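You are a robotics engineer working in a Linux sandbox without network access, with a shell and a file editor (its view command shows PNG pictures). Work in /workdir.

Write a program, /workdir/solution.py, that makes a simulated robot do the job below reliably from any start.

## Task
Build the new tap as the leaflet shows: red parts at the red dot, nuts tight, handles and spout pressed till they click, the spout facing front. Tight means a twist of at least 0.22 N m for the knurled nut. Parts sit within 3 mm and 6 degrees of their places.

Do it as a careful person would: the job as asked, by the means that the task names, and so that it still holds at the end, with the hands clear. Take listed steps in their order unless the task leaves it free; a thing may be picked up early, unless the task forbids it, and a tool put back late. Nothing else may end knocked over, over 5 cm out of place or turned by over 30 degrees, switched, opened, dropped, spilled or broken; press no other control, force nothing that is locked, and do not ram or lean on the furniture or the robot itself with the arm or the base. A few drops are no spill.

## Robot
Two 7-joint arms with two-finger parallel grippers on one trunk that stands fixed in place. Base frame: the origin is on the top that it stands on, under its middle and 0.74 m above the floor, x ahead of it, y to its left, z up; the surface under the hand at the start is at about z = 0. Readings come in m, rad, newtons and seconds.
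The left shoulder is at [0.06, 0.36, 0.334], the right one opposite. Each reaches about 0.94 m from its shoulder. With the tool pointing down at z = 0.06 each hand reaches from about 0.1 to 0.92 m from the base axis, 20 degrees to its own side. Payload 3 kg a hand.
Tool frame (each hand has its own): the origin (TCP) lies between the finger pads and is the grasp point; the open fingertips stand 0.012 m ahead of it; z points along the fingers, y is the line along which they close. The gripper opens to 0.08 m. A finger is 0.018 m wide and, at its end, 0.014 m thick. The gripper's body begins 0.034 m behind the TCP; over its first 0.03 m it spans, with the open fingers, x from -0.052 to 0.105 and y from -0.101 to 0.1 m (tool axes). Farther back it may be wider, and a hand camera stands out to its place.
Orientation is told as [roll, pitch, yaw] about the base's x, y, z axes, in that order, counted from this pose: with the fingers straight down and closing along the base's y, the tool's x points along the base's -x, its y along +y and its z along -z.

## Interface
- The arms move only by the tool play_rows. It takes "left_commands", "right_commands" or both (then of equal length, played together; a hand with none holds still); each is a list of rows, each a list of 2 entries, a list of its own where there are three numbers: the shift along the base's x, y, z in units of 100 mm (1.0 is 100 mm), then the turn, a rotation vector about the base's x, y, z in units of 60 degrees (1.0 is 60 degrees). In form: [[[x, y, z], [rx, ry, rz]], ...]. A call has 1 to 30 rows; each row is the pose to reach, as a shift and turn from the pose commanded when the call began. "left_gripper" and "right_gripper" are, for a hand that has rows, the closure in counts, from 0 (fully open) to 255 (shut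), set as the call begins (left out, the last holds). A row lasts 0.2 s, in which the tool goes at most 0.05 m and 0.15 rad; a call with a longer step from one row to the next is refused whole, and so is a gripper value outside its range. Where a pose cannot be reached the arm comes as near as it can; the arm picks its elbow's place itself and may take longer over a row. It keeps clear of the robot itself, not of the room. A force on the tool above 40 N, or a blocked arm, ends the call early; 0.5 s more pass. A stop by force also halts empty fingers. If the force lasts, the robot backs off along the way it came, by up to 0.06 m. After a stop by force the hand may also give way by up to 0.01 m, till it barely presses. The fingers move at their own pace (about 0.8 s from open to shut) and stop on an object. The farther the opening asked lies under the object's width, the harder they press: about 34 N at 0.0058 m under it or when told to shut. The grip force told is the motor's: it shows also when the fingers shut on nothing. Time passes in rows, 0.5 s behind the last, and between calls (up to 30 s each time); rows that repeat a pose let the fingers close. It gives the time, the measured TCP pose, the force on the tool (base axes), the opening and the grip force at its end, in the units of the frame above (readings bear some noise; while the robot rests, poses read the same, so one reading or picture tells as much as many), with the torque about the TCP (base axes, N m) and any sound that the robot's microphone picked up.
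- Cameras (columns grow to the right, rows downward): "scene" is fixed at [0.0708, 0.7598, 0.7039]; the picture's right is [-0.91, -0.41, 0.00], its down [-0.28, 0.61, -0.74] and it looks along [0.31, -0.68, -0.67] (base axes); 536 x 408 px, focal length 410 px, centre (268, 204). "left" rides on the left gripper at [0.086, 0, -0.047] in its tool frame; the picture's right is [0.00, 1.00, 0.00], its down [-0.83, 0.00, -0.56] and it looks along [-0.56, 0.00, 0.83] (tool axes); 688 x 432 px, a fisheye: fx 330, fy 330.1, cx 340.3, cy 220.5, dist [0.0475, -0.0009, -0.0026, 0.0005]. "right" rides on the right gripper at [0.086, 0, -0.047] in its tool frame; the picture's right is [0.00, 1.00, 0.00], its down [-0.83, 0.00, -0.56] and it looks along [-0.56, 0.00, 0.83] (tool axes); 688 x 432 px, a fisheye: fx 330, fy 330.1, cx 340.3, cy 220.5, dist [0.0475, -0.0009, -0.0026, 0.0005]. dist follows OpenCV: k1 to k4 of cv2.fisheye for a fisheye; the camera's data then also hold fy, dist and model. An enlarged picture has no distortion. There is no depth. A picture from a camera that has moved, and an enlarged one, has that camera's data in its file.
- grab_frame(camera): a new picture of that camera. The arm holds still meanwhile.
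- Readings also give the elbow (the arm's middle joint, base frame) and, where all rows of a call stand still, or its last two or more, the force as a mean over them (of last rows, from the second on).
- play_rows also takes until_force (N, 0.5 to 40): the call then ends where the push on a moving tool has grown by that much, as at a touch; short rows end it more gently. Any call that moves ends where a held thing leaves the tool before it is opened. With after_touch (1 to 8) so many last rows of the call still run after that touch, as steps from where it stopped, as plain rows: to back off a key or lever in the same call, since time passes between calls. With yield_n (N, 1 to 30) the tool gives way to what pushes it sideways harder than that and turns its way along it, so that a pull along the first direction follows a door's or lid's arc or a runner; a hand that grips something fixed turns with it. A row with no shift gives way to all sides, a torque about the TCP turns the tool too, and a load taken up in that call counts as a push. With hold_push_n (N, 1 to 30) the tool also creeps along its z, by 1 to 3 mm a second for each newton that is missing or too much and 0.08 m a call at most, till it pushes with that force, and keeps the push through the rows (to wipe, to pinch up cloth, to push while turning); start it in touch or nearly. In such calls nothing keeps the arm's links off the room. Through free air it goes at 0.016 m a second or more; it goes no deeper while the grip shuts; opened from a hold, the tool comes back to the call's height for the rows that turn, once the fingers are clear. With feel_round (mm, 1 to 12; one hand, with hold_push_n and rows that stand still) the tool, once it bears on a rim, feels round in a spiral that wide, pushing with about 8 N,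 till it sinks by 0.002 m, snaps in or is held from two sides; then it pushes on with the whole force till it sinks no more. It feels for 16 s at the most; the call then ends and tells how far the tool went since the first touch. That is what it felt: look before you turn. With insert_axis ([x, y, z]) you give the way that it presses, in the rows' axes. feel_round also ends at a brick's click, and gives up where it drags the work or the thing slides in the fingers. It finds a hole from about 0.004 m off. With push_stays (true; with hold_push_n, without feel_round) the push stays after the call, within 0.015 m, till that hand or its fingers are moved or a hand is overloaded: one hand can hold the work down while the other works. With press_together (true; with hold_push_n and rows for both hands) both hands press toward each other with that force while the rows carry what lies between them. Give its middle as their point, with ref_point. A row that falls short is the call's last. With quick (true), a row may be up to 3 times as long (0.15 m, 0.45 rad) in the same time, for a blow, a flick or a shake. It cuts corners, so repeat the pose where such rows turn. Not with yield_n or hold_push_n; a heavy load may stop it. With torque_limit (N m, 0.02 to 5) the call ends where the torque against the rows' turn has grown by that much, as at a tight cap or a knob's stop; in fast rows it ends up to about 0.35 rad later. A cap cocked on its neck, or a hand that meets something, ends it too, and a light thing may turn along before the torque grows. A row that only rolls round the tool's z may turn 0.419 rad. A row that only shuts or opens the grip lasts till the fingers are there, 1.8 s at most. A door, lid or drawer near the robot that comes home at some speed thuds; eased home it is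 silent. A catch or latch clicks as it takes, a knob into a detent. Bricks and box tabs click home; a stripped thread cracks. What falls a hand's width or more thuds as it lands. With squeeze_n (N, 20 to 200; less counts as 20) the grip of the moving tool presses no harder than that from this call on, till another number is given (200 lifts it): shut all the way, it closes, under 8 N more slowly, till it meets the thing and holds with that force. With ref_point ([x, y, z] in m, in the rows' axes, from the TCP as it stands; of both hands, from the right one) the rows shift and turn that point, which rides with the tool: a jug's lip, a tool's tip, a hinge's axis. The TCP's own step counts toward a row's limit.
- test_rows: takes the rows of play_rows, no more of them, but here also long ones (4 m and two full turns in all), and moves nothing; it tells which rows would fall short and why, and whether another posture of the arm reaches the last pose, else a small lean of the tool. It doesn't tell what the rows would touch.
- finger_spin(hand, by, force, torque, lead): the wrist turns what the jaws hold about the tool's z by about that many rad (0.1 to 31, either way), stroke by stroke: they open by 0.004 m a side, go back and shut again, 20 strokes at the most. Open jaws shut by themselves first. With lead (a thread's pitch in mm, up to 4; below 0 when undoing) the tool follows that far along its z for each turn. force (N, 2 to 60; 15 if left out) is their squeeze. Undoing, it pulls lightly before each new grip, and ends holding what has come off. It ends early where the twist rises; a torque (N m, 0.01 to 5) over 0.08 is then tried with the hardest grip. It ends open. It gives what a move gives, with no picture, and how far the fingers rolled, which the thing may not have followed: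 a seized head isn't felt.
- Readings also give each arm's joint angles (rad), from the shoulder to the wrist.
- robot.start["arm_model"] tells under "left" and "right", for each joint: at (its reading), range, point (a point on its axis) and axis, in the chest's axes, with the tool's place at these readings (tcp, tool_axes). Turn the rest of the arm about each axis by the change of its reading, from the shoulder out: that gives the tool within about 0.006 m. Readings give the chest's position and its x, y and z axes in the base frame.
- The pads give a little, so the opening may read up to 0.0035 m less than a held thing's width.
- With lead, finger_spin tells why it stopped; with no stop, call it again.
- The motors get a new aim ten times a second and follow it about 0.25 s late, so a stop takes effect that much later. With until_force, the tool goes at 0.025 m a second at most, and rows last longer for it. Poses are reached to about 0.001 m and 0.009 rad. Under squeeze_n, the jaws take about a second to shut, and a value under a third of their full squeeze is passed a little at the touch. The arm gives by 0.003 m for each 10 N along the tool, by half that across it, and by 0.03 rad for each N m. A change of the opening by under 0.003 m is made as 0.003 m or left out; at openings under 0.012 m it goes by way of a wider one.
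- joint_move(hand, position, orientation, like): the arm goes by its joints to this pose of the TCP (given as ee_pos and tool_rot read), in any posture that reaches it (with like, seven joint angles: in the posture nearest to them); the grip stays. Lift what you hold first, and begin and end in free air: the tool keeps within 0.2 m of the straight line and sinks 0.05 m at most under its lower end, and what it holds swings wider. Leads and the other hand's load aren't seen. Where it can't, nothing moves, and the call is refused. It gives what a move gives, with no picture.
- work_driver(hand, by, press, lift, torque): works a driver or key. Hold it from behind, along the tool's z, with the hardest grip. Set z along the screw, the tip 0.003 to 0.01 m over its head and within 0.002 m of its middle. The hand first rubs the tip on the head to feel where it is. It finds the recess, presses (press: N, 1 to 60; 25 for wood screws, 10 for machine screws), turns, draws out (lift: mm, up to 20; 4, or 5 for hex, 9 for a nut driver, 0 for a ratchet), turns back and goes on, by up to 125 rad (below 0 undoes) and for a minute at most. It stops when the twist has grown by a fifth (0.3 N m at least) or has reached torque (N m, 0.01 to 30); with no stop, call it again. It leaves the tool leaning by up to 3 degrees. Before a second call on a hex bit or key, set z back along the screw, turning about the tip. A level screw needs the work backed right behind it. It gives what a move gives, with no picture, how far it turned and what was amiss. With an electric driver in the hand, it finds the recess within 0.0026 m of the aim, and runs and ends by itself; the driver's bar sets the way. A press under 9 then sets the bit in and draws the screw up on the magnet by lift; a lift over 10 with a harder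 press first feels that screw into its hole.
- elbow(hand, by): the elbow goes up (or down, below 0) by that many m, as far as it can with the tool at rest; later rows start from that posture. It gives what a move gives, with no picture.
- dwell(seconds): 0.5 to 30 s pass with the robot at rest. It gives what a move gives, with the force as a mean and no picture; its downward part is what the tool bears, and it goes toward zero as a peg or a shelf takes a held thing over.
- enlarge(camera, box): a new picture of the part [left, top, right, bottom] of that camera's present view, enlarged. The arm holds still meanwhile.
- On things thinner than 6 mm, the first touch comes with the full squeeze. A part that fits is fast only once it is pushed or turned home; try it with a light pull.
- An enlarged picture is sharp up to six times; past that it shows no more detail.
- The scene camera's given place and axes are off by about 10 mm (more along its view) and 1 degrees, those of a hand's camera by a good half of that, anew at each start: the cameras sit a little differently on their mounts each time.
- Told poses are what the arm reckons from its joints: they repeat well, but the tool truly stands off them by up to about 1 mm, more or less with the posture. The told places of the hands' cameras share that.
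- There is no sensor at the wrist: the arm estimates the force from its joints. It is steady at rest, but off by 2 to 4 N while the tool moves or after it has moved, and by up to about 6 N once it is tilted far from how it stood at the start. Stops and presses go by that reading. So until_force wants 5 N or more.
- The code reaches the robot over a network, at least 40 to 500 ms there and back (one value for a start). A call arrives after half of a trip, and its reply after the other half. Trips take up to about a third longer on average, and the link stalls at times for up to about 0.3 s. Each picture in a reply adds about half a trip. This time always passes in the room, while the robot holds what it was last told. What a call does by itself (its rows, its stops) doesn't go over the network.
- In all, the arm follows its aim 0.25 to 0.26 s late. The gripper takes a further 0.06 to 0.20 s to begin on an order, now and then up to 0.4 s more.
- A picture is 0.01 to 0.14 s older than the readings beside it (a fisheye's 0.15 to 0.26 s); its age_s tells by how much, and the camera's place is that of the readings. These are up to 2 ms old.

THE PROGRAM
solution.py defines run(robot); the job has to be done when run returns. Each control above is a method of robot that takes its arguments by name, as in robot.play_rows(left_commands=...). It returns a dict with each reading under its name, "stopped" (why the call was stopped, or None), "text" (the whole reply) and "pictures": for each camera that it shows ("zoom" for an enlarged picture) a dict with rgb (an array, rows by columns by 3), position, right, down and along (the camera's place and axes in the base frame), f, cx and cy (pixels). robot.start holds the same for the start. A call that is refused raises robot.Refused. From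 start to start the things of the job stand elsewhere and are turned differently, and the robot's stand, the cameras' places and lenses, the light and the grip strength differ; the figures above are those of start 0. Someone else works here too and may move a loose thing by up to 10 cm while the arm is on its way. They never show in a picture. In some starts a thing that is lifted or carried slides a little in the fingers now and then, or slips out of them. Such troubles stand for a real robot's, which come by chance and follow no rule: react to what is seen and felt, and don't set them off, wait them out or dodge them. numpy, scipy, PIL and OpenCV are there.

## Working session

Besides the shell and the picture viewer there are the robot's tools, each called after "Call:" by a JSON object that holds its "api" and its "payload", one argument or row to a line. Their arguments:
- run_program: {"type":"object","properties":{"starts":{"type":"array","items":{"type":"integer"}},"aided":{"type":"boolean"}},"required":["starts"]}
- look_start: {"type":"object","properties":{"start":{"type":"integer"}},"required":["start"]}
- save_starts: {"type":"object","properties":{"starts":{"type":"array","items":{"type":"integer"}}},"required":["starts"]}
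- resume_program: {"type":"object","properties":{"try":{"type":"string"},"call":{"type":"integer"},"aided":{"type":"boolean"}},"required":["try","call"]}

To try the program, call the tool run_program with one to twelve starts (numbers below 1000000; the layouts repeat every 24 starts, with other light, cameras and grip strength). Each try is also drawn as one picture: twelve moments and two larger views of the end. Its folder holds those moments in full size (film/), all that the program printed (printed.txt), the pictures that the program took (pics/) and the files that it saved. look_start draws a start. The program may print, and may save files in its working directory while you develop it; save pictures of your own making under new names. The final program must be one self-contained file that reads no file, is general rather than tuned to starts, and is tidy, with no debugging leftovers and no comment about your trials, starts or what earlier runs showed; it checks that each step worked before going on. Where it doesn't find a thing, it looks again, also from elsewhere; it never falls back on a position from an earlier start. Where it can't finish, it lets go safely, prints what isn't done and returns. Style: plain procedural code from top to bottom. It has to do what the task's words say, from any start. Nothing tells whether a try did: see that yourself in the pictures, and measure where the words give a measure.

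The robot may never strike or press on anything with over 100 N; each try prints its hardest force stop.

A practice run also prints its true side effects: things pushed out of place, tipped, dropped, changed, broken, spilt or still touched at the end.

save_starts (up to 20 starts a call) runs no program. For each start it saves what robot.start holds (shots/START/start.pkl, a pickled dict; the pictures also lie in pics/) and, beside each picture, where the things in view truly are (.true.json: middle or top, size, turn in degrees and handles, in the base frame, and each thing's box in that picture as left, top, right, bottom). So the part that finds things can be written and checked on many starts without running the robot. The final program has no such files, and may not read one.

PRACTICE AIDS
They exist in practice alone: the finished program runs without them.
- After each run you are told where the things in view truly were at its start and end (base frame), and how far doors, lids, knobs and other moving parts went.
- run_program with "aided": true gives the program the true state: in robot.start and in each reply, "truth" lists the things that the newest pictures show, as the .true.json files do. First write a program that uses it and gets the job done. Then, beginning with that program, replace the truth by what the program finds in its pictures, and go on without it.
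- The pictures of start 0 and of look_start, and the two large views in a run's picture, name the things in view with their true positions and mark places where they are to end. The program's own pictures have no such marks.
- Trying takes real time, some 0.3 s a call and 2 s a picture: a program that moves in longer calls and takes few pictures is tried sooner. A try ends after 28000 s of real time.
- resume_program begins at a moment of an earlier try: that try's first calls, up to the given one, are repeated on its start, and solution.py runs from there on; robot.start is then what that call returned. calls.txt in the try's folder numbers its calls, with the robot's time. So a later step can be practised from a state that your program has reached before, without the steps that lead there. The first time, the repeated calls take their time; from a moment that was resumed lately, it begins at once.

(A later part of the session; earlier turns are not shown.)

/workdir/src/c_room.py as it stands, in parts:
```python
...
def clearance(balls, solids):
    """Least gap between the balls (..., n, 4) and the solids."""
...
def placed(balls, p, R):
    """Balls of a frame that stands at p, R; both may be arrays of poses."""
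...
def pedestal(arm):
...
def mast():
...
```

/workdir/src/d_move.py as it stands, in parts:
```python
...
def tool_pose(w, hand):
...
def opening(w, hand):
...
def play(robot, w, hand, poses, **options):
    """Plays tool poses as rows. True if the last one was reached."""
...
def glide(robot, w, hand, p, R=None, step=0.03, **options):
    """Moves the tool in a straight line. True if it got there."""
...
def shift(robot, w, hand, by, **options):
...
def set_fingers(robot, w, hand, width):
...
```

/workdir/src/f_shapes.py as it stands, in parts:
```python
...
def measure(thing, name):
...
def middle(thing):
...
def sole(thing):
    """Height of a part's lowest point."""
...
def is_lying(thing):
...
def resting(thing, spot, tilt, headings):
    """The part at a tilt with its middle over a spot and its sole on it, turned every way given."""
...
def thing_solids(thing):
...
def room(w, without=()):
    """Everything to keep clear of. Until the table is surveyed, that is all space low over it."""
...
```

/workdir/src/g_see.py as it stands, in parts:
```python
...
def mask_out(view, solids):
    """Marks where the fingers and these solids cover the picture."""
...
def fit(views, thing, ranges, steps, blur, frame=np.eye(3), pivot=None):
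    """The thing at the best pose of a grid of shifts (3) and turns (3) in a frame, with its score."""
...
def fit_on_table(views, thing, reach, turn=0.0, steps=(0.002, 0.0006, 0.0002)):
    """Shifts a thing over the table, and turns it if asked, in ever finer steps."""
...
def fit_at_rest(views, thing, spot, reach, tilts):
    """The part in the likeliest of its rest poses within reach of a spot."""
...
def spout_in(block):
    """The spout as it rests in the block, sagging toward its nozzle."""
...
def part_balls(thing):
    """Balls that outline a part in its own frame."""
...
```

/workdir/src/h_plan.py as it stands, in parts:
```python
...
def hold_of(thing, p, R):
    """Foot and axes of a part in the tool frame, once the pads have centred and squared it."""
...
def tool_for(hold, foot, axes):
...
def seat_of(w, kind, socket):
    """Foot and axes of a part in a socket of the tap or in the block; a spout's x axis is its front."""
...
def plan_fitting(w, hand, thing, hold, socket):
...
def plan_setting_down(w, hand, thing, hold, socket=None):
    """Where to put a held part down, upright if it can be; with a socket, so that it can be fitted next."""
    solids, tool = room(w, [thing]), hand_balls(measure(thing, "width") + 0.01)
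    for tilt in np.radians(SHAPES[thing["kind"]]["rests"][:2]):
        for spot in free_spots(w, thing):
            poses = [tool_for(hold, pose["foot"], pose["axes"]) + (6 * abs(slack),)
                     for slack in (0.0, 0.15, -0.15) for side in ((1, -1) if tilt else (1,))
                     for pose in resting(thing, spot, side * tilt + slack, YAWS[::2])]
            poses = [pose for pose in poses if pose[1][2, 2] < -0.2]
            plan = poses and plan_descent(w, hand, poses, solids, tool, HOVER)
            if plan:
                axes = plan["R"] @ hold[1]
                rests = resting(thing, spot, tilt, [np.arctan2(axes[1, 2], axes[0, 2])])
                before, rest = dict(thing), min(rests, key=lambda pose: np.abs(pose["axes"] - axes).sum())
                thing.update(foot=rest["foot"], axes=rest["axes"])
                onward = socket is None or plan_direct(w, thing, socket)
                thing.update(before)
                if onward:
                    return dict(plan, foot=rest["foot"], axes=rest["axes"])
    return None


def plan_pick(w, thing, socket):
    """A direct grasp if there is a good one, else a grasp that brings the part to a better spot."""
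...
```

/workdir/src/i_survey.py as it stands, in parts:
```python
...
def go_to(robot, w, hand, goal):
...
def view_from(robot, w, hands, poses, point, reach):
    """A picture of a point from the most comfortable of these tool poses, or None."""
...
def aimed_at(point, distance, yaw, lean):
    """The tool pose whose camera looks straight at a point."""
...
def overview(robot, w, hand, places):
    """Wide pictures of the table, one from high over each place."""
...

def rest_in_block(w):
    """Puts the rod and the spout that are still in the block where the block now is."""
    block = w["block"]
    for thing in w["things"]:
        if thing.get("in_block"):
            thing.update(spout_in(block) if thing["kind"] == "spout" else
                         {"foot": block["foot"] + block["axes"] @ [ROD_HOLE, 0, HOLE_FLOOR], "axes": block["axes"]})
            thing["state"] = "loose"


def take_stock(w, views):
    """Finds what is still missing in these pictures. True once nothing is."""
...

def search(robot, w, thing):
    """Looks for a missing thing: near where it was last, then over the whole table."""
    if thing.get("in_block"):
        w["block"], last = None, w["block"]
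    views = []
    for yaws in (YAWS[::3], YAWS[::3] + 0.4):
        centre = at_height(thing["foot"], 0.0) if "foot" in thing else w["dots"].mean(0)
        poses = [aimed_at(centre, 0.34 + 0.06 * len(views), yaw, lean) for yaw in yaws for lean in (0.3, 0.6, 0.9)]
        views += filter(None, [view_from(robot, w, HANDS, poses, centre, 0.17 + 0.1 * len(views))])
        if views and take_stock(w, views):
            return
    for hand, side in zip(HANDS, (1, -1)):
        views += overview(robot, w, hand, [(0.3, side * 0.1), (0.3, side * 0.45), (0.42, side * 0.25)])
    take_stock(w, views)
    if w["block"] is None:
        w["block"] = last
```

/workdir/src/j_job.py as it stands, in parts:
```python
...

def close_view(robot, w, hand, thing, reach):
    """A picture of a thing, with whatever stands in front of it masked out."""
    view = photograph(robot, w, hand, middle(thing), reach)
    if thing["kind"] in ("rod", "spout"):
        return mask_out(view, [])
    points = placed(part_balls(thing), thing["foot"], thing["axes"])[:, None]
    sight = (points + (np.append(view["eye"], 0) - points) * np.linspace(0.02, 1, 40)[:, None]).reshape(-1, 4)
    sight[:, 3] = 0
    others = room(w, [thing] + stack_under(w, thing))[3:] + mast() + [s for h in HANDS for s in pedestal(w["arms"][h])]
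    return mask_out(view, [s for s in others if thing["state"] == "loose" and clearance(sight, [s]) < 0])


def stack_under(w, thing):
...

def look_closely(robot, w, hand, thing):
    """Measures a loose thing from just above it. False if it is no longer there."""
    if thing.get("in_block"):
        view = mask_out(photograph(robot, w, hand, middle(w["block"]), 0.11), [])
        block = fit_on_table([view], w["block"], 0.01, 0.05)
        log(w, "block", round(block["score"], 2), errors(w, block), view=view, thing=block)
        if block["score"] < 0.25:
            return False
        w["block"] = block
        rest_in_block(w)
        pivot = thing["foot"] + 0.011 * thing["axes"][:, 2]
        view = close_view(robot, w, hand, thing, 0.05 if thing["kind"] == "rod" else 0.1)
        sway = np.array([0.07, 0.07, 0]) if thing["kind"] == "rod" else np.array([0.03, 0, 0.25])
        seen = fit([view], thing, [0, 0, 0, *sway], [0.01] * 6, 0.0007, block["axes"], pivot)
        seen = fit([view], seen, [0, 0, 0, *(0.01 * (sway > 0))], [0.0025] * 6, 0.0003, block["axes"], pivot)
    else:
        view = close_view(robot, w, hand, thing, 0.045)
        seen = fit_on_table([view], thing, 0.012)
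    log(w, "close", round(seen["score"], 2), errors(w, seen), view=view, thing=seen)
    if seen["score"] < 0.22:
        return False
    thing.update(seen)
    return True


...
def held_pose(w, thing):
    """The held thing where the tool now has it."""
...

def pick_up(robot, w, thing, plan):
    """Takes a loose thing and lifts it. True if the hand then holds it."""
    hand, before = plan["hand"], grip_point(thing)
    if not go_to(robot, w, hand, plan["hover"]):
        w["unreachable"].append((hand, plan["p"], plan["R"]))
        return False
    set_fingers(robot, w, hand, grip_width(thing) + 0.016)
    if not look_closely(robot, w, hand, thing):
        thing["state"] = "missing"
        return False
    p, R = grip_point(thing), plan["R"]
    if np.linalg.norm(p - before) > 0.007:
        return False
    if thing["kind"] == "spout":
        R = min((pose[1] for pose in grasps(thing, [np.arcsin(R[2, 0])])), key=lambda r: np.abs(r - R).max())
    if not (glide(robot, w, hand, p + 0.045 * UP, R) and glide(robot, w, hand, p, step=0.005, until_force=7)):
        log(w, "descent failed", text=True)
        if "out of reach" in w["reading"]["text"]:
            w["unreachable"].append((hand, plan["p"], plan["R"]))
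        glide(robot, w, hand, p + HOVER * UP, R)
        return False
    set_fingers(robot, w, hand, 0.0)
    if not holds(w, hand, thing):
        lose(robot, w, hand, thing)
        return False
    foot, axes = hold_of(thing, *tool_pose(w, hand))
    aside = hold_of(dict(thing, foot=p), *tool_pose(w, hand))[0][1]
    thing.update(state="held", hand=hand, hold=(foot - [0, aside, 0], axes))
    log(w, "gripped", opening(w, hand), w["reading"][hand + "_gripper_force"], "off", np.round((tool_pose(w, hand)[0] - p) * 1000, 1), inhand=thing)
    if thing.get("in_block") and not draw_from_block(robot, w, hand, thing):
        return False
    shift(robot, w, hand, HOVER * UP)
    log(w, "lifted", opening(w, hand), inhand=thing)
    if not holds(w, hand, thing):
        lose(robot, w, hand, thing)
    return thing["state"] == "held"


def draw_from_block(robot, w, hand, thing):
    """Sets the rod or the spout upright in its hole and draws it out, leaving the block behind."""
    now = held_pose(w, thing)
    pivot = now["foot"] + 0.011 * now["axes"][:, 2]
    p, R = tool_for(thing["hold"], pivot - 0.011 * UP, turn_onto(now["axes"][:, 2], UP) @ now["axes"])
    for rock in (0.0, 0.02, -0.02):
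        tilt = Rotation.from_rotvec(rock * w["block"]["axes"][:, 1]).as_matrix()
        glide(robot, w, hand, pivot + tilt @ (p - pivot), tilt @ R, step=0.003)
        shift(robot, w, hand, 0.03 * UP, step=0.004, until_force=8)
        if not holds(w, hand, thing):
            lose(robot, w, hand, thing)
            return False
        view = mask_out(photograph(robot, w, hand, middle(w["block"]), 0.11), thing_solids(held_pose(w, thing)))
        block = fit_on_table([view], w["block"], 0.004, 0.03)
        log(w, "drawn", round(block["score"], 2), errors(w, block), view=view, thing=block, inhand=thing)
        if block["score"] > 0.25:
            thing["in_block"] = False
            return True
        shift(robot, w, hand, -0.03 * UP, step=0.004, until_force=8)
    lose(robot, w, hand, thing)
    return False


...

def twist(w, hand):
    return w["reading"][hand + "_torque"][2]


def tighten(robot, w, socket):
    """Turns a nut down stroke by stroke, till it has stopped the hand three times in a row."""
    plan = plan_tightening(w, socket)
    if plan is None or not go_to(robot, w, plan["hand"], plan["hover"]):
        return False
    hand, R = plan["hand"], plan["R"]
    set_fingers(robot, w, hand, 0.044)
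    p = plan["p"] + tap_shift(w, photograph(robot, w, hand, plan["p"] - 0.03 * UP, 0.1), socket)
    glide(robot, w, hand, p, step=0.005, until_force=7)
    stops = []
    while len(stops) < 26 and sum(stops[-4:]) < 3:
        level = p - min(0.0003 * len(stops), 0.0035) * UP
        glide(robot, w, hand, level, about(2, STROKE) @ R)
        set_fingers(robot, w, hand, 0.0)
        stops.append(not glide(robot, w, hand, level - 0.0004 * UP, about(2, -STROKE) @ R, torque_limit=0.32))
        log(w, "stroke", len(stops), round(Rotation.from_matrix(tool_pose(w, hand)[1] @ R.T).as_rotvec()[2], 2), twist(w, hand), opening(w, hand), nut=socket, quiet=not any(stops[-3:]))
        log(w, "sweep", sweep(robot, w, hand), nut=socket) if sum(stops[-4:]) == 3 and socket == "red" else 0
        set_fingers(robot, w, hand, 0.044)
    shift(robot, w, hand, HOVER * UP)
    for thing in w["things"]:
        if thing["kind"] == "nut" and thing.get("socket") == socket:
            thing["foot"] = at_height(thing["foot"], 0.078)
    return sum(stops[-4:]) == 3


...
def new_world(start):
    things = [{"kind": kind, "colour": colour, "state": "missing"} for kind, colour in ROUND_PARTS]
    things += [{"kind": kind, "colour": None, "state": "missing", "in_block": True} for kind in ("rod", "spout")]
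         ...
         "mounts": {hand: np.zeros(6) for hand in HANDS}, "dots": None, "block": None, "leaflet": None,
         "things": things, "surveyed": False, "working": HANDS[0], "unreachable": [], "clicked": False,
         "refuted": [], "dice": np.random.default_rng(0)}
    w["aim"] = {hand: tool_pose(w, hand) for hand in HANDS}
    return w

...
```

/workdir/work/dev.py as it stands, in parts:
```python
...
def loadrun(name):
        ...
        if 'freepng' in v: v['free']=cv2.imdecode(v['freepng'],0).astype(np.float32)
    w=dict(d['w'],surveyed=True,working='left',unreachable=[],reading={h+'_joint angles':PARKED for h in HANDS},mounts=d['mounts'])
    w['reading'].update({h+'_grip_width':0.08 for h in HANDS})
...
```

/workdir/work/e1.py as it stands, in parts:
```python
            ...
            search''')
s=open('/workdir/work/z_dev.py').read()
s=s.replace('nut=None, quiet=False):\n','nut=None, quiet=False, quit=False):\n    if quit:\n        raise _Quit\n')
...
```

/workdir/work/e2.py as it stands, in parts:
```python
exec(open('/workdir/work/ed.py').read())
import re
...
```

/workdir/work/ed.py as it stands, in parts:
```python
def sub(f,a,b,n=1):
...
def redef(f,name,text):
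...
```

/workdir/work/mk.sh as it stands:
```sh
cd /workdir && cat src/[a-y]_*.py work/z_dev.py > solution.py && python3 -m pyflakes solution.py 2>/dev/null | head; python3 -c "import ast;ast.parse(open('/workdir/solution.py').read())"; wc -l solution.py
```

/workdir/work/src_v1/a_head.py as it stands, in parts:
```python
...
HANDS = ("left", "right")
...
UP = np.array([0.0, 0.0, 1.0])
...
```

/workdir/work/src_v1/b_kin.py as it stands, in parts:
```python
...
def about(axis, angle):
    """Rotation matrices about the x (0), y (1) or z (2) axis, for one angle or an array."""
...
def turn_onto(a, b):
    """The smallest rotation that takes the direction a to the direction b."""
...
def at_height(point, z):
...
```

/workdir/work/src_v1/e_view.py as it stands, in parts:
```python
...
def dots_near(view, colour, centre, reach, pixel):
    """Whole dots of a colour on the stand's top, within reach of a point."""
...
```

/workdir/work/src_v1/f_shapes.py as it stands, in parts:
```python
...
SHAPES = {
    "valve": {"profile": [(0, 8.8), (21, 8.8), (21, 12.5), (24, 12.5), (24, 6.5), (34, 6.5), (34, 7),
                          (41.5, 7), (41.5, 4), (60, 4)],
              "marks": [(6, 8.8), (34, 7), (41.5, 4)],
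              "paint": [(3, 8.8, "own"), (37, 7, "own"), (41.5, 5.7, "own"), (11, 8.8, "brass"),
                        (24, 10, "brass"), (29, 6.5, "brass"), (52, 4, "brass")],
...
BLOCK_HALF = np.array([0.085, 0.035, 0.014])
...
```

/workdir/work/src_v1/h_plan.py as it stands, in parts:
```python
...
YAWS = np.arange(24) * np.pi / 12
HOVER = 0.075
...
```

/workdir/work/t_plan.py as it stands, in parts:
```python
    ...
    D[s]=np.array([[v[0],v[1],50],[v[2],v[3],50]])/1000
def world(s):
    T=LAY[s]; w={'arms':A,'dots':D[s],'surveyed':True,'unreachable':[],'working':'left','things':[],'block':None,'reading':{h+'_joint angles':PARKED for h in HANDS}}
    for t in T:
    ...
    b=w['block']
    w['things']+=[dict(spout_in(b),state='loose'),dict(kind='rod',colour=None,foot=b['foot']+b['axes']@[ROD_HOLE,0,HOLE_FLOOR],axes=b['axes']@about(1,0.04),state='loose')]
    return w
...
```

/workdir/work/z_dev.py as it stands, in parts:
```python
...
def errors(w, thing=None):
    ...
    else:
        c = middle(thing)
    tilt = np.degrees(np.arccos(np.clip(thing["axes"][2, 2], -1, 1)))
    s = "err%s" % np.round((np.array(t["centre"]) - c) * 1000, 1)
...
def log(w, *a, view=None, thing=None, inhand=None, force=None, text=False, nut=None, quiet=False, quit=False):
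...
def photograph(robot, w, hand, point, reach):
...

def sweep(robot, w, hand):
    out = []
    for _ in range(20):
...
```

```bash
cd /workdir && cat > work/e3.py <<'EOF'
exec(open('/workdir/work/ed.py').read())
sub('j','"unreachable": []','"failed": []')
sub('h','''                rests = resting(thing, spot, tilt, [np.arctan2(axes[1, 2], axes[0, 2])])''','''                rests = resting(thing, spot, tilt, [np.arctan2(axes[1, 2], axes[0, 2]) if tilt else 0.0])''')
redef('i','rest_in_block','''
def rest_in_block(w):
    """Puts the rod and the spout that are still in the block where the block now is."""
    for thing in w["things"]:
        if thing.get("in_block"):
            foot, axes = seat_of(w, thing["kind"], "block")
            thing.update(spout_in(w["block"]) if thing["kind"] == "spout" else {"foot": foot, "axes": axes}, state="loose")
''')
redef('i','search','''
def search(robot, w, thing):
    """Looks for a missing thing: from two sides where it was last, then over the whole table."""
    last_block = w["block"]
    if thing.get("in_block"):
        w["block"] = None
    centre = at_height(middle(thing) if "foot" in thing else w["dots"].mean(0), 0.0)
    views = []
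    for leans in ((0.6, 0.45, 0.75), (0.15, 0.3, 0.95)):
        poses = [aimed_at(centre, distance, yaw, lean) for yaw in YAWS[::2] + w["dice"].uniform(0, 0.5)
                 for lean, distance in zip(leans, (0.36, 0.39, 0.42))]
        views += filter(None, [view_from(robot, w, HANDS, poses, centre, 0.2)])
    if views:
        take_stock(w, views)
    for hand, side in zip(HANDS, (1, -1)):
        if thing["state"] == "missing":
            views += overview(robot, w, hand, [(0.22, side * 0.05), (0.3, side * 0.45), (0.42, side * 0.2)])
            take_stock(w, views)
    w["block"] = w["block"] or last_block
    if thing["state"] == "missing" and thing["kind"] in ("rod", "spout"):
        thing["in_block"] = not thing["in_block"]
''')
redef('j','close_view','''
def close_view(robot, w, hand, thing, reach):
    """A picture of a thing, with whatever stands in front of it masked out."""
    view = photograph(robot, w, hand, middle(thing), reach)
    if thing.get("in_block") or thing["state"] != "loose":
        return mask_out(view, [])
    points = placed(part_balls(thing), thing["foot"], thing["axes"])[:, None]
    sight = (points + (np.append(view["eye"], 0) - points) * np.linspace(0.02, 1, 40)[:, None]).reshape(-1, 4)
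    sight[:, 3] = 0
    others = room(w, [thing])[3:] + mast() + [s for h in HANDS for s in pedestal(w["arms"][h])]
    return mask_out(view, [s for s in others if clearance(sight, [s]) < -0.001])
''')
redef('j','stack_under','')
redef('j','look_closely','''
def fit_sway(view, thing, frame, sway):
    """Tilts and turns a rod or spout about the middle of the hole in which it stands."""
    pivot = thing["foot"] + 0.011 * thing["axes"][:, 2]
    seen = fit([view], thing, [0, 0, 0, *sway], [0.01] * 6, 0.0007, frame, pivot)
    return fit([view], seen, [0, 0, 0, *(0.01 * np.sign(sway))], [0.0025] * 6, 0.0003, frame, pivot)


def look_closely(robot, w, hand, thing):
    """Measures a loose thing from just above it. False if it is no longer there."""
    reach = 0.11 if thing["kind"] == "spout" else 0.055
    if thing.get("in_block"):
        view = mask_out(photograph(robot, w, hand, middle(w["block"]), 0.11), [])
        block = fit_on_table([view], w["block"], 0.01, 0.05)
        log(w, "block", round(block["score"], 2), errors(w, block), view=view, thing=block)
        if block["score"] < 0.25:
            return False
        w["block"] = block
        rest_in_block(w)
        view = close_view(robot, w, hand, thing, reach)
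        seen = fit_sway(view, thing, block["axes"], [0.07, 0.07, 0] if thing["kind"] == "rod" else [0.03, 0, 0.25])
        thing["in_block"] = seen["score"] > 0.2
    elif thing["tumbled"]:
        view = close_view(robot, w, hand, thing, reach)
        seen = fit_at_rest([view], thing, at_height(middle(thing), sole(thing)), 0.009, SHAPES[thing["kind"]]["rests"])
        seen = fit_on_table([view], seen, 0.001, 0.03 * is_lying(seen), (0.0004, 0.0002))
    else:
        view = close_view(robot, w, hand, thing, reach)
        seen = fit_on_table([view], thing, 0.012)
    log(w, "close", round(seen["score"], 2), errors(w, seen), view=view, thing=seen)
    if seen["score"] <= 0.2:
        return False
    thing.update(seen)
    return True
''')
redef('j','pick_up','''
def pick_up(robot, w, thing, plan):
    """Takes a loose thing and lifts it. True if the hand then holds it."""
    hand, planned = plan["hand"], dict(thing)
    if not go_to(robot, w, hand, plan["hover"]):
        w["failed"].append((hand, plan["p"], plan["R"]))
        return False
    set_fingers(robot, w, hand, measure(thing, "width") + 0.016)
    if not look_closely(robot, w, hand, thing):
        w["failed"].append((hand, plan["p"], plan["R"]))
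        w["refuted"].append((thing["kind"], middle(thing)))
        thing["state"] = "missing"
        return False
    turn = thing["axes"] @ planned["axes"].T
    p = thing["foot"] + turn @ (plan["p"] - planned["foot"])
    R = about(2, np.arctan2(turn[1, 0], turn[0, 0])) @ plan["R"]
    if np.linalg.norm(p - plan["p"]) > 0.007 or np.abs(turn - np.eye(3)).max() > 0.25:
        log(w, "replan")
        return False
    if not (glide(robot, w, hand, p + 0.045 * UP, R) and glide(robot, w, hand, p, step=0.005, until_force=7)):
        log(w, "descent failed", np.round((tool_pose(w, hand)[0] - p) * 1000), text=True)
        w["failed"].append((hand, plan["p"], plan["R"]))
        glide(robot, w, hand, p + HOVER * UP, R)
        return False
    set_fingers(robot, w, hand, 0.0)
    thing.update(state="held", hand=hand, hold=hold_of(thing, *tool_pose(w, hand)))
    log(w, "gripped", opening(w, hand), w["reading"][hand + "_gripper_force"], inhand=thing)
    if holds(w, thing) and (not thing.get("in_block") or draw_from_block(robot, w, thing)):
        shift(robot, w, hand, HOVER * UP)
        log(w, "lifted", opening(w, hand), inhand=thing)
        if holds(w, thing):
            return True
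    lose(robot, w, thing)
    return False
''')
redef('j','holds','''
def holds(w, thing):
    return abs(opening(w, thing["hand"]) - measure(thing, "width")) < 0.0045
''')
redef('j','lose','''
def let_go(robot, w, hand):
    set_fingers(robot, w, hand, max(opening(w, hand) + 0.01, 0.02))
    shift(robot, w, hand, np.clip(0.3 - w["aim"][hand][0][2], 0, HOVER) * UP)


def lose(robot, w, thing):
    """Gives a held thing up as missing and gets the hand clear."""
    thing.update(held_pose(w, thing), state="missing")
    log(w, "LOST", opening(w, thing["hand"]), errors(w, thing))
    w["refuted"] = []
    let_go(robot, w, thing["hand"])
''')
s=open('/workdir/src/j_job.py').read()
a,b=s.index('def draw_from_block'),s.index('def twist(')
s=s[:a]+'''def draw_from_block(robot, w, thing):
    """Sets the rod or the spout upright in its hole and draws it out. True if the block stayed behind."""
    hand, now = thing["hand"], held_pose(w, thing)
    pivot = now["foot"] + 0.011 * now["axes"][:, 2]
    p, R = tool_for(thing["hold"], pivot - 0.011 * UP, turn_onto(now["axes"][:, 2], UP) @ now["axes"])
    for rock in (0.0, 0.02, -0.02):
        tilt = Rotation.from_rotvec(rock * w["block"]["axes"][:, 1]).as_matrix()
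        glide(robot, w, hand, pivot + tilt @ (p - pivot), tilt @ R, step=0.003)
        shift(robot, w, hand, 0.03 * UP, step=0.004, until_force=8)
        if not holds(w, thing):
            return False
        view = mask_out(photograph(robot, w, hand, middle(w["block"]), 0.11), thing_solids(held_pose(w, thing)))
        block = fit_on_table([view], w["block"], 0.004, 0.03)
        log(w, "drawn", round(block["score"], 2), errors(w, block), view=view, thing=block, inhand=thing)
        if block["score"] > 0.25 and held_pose(w, thing)["foot"][2] > 2 * BLOCK_HALF[2]:
            thing["in_block"] = False
            return True
        glide(robot, w, hand, p, step=0.004, until_force=8)
    return False


def height_left(w, thing, socket):
    return held_pose(w, thing)["foot"][2] - seat_of(w, thing["kind"], socket)[0][2]


def lower_in(robot, w, thing, socket):
    """Lowers a held part to its seat, feeling for the hole where it lands on a rim."""
    hand = thing["hand"]
    for spiral in (0, 3, 5):
        if spiral:
            play(robot, w, hand, [w["aim"][hand]] * 5, hold_push_n=10, feel_round=spiral, insert_axis=[0, 0, -1])
            w["aim"][hand] = tool_pose(w, hand)
            log(w, "felt", round(height_left(w, thing, socket) * 1000, 1), inhand=thing)
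        if holds(w, thing) and height_left(w, thing, socket) > 0.001:
            shift(robot, w, hand, -(height_left(w, thing, socket) + 0.003) * UP, step=0.003, until_force=6)
            log(w, "lowered", round(height_left(w, thing, socket) * 1000, 1), inhand=thing)
        if not holds(w, thing) or height_left(w, thing, socket) < 0.0025:
            return holds(w, thing)
    return False


def press_home(robot, w, thing, socket):
    """Presses a held handle or spout down, harder each time, till it clicks."""
    for force in (15, 23, 31):
        if not w["clicked"] and holds(w, thing) and height_left(w, thing, socket) > -0.006:
            shift(robot, w, thing["hand"], -0.0004 * force * UP, step=0.0008, until_force=force)
            shift(robot, w, thing["hand"], (tool_pose(w, thing["hand"])[0] - w["aim"][thing["hand"]][0]) * UP)
            log(w, "pressed", force, "snap" * w["clicked"], round(height_left(w, thing, socket) * 1000, 1), inhand=thing, force=thing["hand"])
    return w["clicked"]


def put_back(robot, w, thing):
    """Stands the rod or the spout in the block again. True if it is there."""
    hand = thing["hand"]
    plan = plan_fitting(w, hand, thing, thing["hold"], "block")
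    if not (plan and go_to(robot, w, hand, plan["hover"]) and holds(w, thing)):
        return False
    glide(robot, w, hand, plan["p"] + 0.03 * UP, step=0.01)
    if not lower_in(robot, w, thing, "block"):
        shift(robot, w, hand, HOVER * UP)
        return False
    thing["in_block"] = True
    rest_in_block(w)
    let_go(robot, w, hand)
    return True


def set_down(robot, w, thing, socket):
    """Puts a held part down on a free spot of the table, or back in the block."""
    hand = thing["hand"]
    if thing["kind"] in ("rod", "spout") and holds(w, thing) and put_back(robot, w, thing):
        return
    for onward in (socket, socket, None):
        plan = holds(w, thing) and plan_setting_down(w, hand, thing, thing["hold"], onward)
        if plan and go_to(robot, w, hand, plan["hover"]) and holds(w, thing):
            glide(robot, w, hand, plan["p"] + 0.012 * UP, step=0.01, until_force=6)
            glide(robot, w, hand, plan["p"] - 0.002 * UP, step=0.002, until_force=5)
            if holds(w, thing) and sole(held_pose(w, thing)) < 0.006:
                thing.update(foot=plan["foot"], axes=plan["axes"], state="loose", tumbled=is_lying(dict(plan)))
                let_go(robot, w, hand)
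                log(w, "set down", errors(w, thing))
                return
            shift(robot, w, hand, HOVER * UP)
        if plan:
            w["failed"].append((hand, plan["p"], plan["R"]))
    if holds(w, thing):
        shift(robot, w, hand, -sole(held_pose(w, thing)) * UP, step=0.005, until_force=5)
    lose(robot, w, thing)


def tap_shift(w, view, socket):
    """How far off the arm's reckoning has the tap in this posture, by the nearest dot in view."""
    order = (1, 0) if socket == "blue" else (0, 1)
    for i in order:
        for dot in dots_near(view, ("red", "blue")[i], w["dots"][i], 0.015, 0.0002):
            return dot - w["dots"][i]
    return np.zeros(3)


def put_in(robot, w, thing, socket):
    """Carries a held part to the tap and fits it. True if it then sits in its place."""
    hand = thing["hand"]
    plan = plan_fitting(w, hand, thing, thing["hold"], socket)
    if not (plan and go_to(robot, w, hand, plan["hover"]) and holds(w, thing)):
        return False
    foot, axes = seat_of(w, thing["kind"], socket)
    view = photograph(robot, w, hand, foot + 0.04 * UP, 0.12)
    correction = tap_shift(w, view, socket)
    log(w, "over", np.round(correction * 1000, 1), view=view, thing=held_pose(w, thing), inhand=thing)
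    glide(robot, w, hand, plan["p"] + correction + (measure(thing, "entry") + 0.006 - foot[2]) * UP, step=0.005)
    log(w, "aligned", inhand=thing)
    w["clicked"] = False
    seated = lower_in(robot, w, thing, socket)
    if seated and thing["kind"] in ("handle", "spout"):
        seated = press_home(robot, w, thing, socket)
    if not seated:
        glide(robot, w, hand, plan["p"] + plan["rise"] * UP, step=0.005, until_force=12)
        return False
    thing.update(state="fitted", socket=socket, foot=foot, axes=axes)
    let_go(robot, w, hand)
    view = close_view(robot, w, hand, thing, 0.11 if thing["kind"] == "spout" else 0.06)
    seen = dict(thing, foot=foot + tap_shift(w, view, socket))
    if thing["kind"] in ("rod", "spout"):
        seen = fit_sway(view, seen, axes, [0.07, 0.07, 0] if thing["kind"] == "rod" else [0.02, 0, 0.25])
    else:
        seen = fit([view], seen, [0, 0, 0.02, 0, 0, 0], [0.0004] * 6, 0.0007)
    log(w, "FITTED", thing["kind"], round(seen["score"], 2), round((seen["foot"][2] - foot[2]) * 1000, 1), errors(w, thing), view=view, thing=seen)
    return True


def fit_part(robot, w, kind, socket):
    """Fetches and fits one part, looking for it anew whenever it isn't where it was."""
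    searches = 0
    for _ in range(16):
        spare = [t for t in w["things"] if t["kind"] == kind and t["colour"] in (None, socket) and t["state"] != "fitted"]
        thing = min(spare, key=lambda t: t["state"] != "loose")
        if thing["state"] == "missing":
            searches += 1
            if searches > 5:
                break
            log(w, "search")
            search(robot, w, thing)
            continue
        plan = plan_pick(w, thing, socket)
        log(w, "PLAN", kind, socket, plan and (plan["hand"], round(float(plan["cost"]), 1), plan.get("move_first"), round(float(np.arcsin(plan["R"][2, 0])), 1)))
        if plan is None:
            thing["state"] = "missing"
        elif pick_up(robot, w, thing, plan):
            if not plan.get("move_first") and put_in(robot, w, thing, socket):
                return True
            set_down(robot, w, thing, socket)
    return False


'''+s[b:]
open('/workdir/src/j_job.py','w').write(s)
redef('j','twist','')
sub('j','''        log(w, "sweep", sweep(robot, w, hand), nut=socket) if sum(stops[-4:]) == 3 and socket == "red" else 0
''','')
sub('j','''        log(w, "stroke", len(stops), round(Rotation.from_matrix(tool_pose(w, hand)[1] @ R.T).as_rotvec()[2], 2), twist(w, hand), opening(w, hand), nut=socket, quiet=not any(stops[-3:]))
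''','''        log(w, "stroke", len(stops), round(Rotation.from_matrix(tool_pose(w, hand)[1] @ R.T).as_rotvec()[2], 2), opening(w, hand), nut=socket, quiet=not any(stops[-3:]))
''')
sub('j','while len(stops) < 26 and sum(stops[-4:]) < 3:','while len(stops) < 26 and sum(stops[-3:]) < 3:')
sub('j','return sum(stops[-4:]) == 3','return sum(stops[-3:]) == 3')
sub('j','tumbled=is_lying(dict(plan))','tumbled=is_lying(plan)')
s=open('/workdir/work/z_dev.py').read()
s=s[:s.index('\ndef sweep')]
s=s.replace('''    if thing["kind"] == "spout":
        c = thing["foot"] + thing["axes"] @ [0.0405, 0, 0.0795]
    else:
        c = middle(thing)
''','''    c = middle(thing)
''')
open('/workdir/work/z_dev.py','w').write(s)
EOF
python3 work/e3.py && sh work/mk.sh && cat > work/getdots.py <<'EOF'
import pickle,glob,json,re,numpy as np
D={}
for f in sorted(glob.glob('/workdir/runs/*/log.txt')):
    s=int(re.search(r'start(\d+)',f).group(1))%24
    for l in open(f):
        if 'calibrated left' in l: v=list(map(float,re.search(r'\[(.*)\]',l).group(1).split())); D[s]=[[v[0]/1000,v[1]/1000,0.05],[v[2]/1000,v[3]/1000,0.05]]
json.dump(D,open('/workdir/work/dots_exact.json','w')); print(sorted(D))
EOF
python3 work/getdots.py; sed -i "s/'unreachable':\[\]/'failed':[],'refuted':[],'dice':np.random.default_rng(0)/; s/^def world(s):/D.update({int(k):np.array(v) for k,v in json.load(open('work\/dots_exact.json')).items()})\ndef world(s):/; s/axes=b\['axes'\]@about(1,0.04),state='loose')/axes=b['axes']@about(1,0.04),state='loose',in_block=True)/; s/dict(spout_in(b),state='loose')/dict(spout_in(b),state='loose',in_block=True)/" work/t_plan.py; sed -i "s/unreachable=\[\]/failed=[],refuted=[],dice=np.random.default_rng(0)/" work/dev.py; echo 'def log(*a,**k): pass
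def errors(*a): return ""' >> work/dev.py; (python3 work/t_plan.py 0 1 2 3 4 5 6 7 8 9 10 11 > work/p1.txt 2>&1 &  python3 work/t_plan.py 12 13 14 15 16 17 18 19 20 21 22 23 > work/p2.txt 2>&1; wait); cat work/p1.txt work/p2.txt
```

```text
1645 solution.py
[0, 1, 2, 3, 4, 5, 6, 7, 8, 9, 10, 11]
0 va:r1.4 va:r1.0 nu:r0.7 tr0.2 nu:l1.4 tl0.4 sh:r0.8 sh:l1.9*0.9 ha:l1.6 ha:l0.6 ro:r0.8 sp:l1.6 18.2
1 va:l1.0 va:r2.7 nu:r0.6 tr0.2 nu:r1.4 tl0.2 sh:r0.4 sh:l0.7 ha:r3.6 ha:l1.1 ro:l0.7 sp:r1.2 14.1
2 va:r2.1 va:l1.4 nu:l0.5 tl0.2 nu:r2.2 tr0.4 sh:l0.9 sh:r0.9 ha:NONE ha:r0.5 ro:r0.5 sp:l1.0 18.1
3 va:l1.0 va:r1.4 nu:r0.4 tr0.2 nu:r0.4 tr0.2 sh:r0.8 sh:r0.5 ha:r4.3 ha:l0.8 ro:l0.4 sp:l0.5 12.1
4 va:l1.0 va:r1.5 nu:NONE tr0.2 nu:r0.4 tr0.3 sh:r0.4 sh:r1.3 ha:l0.8 ha:l0.4 ro:l0.4 sp:l0.6 13.2
5 va:l3.0 va:NONE nu:r3.5 tr0.2 nu:l2.5 tl0.5 sh:r0.8 sh:l1.3 ha:l1.5 ha:l0.8 ro:r0.8 sp:l1.5 24.4
6 va:l1.1 va:l2.9 nu:l0.4 tl0.2 nu:l0.3 tl0.2 sh:r1.3 sh:l1.2 ha:r2.2 ha:r2.8 ro:r1.5 sp:r1.8 16.0
7 va:l1.0 va:r1.5 nu:r0.6 tr0.2 nu:r1.5 tr0.2 sh:r0.4 ha:l0.8 ha:l0.5 ro:l0.6 sp:l0.5 11.1
8 va:l1.1 va:r1.6 nu:r0.4 tr0.2 nu:r0.4 tl0.2 sh:r0.3 sh:r0.4 ha:l1.3 ro:l0.4 sp:l0.5 9.2
9 va:l1.0 va:l1.2 nu:l0.5 tr0.2 nu:r0.8 tr0.2 sh:r0.8 sh:r1.1 ha:l0.8 ha:l0.4 ro:l0.4 sp:l0.5 9.9
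10 va:r1.4 va:l1.4 nu:l0.7 tl0.3 nu:r1.3 tr0.8 sh:l0.8 sh:r1.3 ha:l1.4 ha:l0.4 ro:l0.5 sp:l0.7 15.8
11 va:l1.5 va:l1.1 nu:r1.0 tr0.2 nu:r0.4 tr0.3 sh:r0.9 sh:r0.4 ha:l1.2 ha:l0.5 ro:l0.4 sp:l0.5 6.6
12 va:r1.4 va:r1.1 nu:r0.4 tr0.2 nu:r1.6 tr0.2 sh:r0.7 sh:r0.4 ha:l2.4 ha:l0.4 ro:l0.7 sp:l0.5 14.4
13 va:r1.4 va:r1.1 nu:r0.3 tr0.2 nu:r0.4 tl0.2 sh:NONE sh:r1.3 ha:l0.7 ha:l0.4 ro:l0.7 sp:r1.0 18.0
14 va:r2.9 va:r1.1 nu:r0.4 tr0.3 nu:r0.5 tr0.3 sh:r0.4 sh:r0.6 ha:l2.2 ha:l0.4 ro:l0.5 sp:l0.7 12.1
15 va:r1.4 va:NONE nu:r0.3 tr0.2 nu:r0.8 tr0.3 sh:r0.4 sh:r0.4 ha:l1.5 ha:l0.8 ro:l0.5 sp:l0.5 17.6
16 va:r2.9 va:r1.0 nu:r0.4 tr0.2 nu:r0.5 tr0.2 sh:l0.8 sh:l4.2 ha:l0.4 ha:l0.6 ro:l0.4 sp:l0.6 16.7
17 va:l1.0 va:l0.9 nu:l0.4 tl0.2 nu:l0.4 tl0.1 sh:l0.4 sh:l0.4 ha:r2.0 ha:l1.3 ro:l1.7 sp:r1.9 8.5
18 va:r2.9 va:r1.0 nu:r0.9 tr0.2 nu:l1.5 tl0.6 sh:l1.5 sh:r0.8 ha:r1.6 ha:r0.4 ro:r0.4 sp:l1.7 13.4
19 va:r1.3 va:l3.3 nu:r1.0 tr0.2 nu:r0.6 tr0.2 sh:r3.3 sh:l2.1*0.9 ha:l1.2 ha:l0.4 ro:l0.6 sp:l0.8 23.8
20 va:r1.5 va:r1.2 nu:r0.4 tr0.2 nu:r1.4 tr0.3 sh:NONE sh:r0.6 ha:l1.5 ha:l0.4 ro:l1.0 sp:l0.5 23.4
21 va:r3.2 va:NONE nu:r0.4 tr0.2 nu:l0.8 tl0.3 sh:r0.9 sh:l1.0 ha:l0.9 ha:l0.4 ro:l0.5 sp:l0.7 9.8
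22 va:l1.1 nu:r0.9 tr0.2 nu:r0.4 tr0.2 sh:r0.4 sh:r0.4 ha:l0.9 ha:l0.5 ro:l0.4 sp:l0.5 5.3
23 va:r3.3 va:r1.1 nu:r0.4 tr0.2 nu:r0.4 tr0.3 sh:r0.7 sh:r0.4 ha:l1.2 ha:l0.3 ro:l0.5 sp:l1.1 11.9
```

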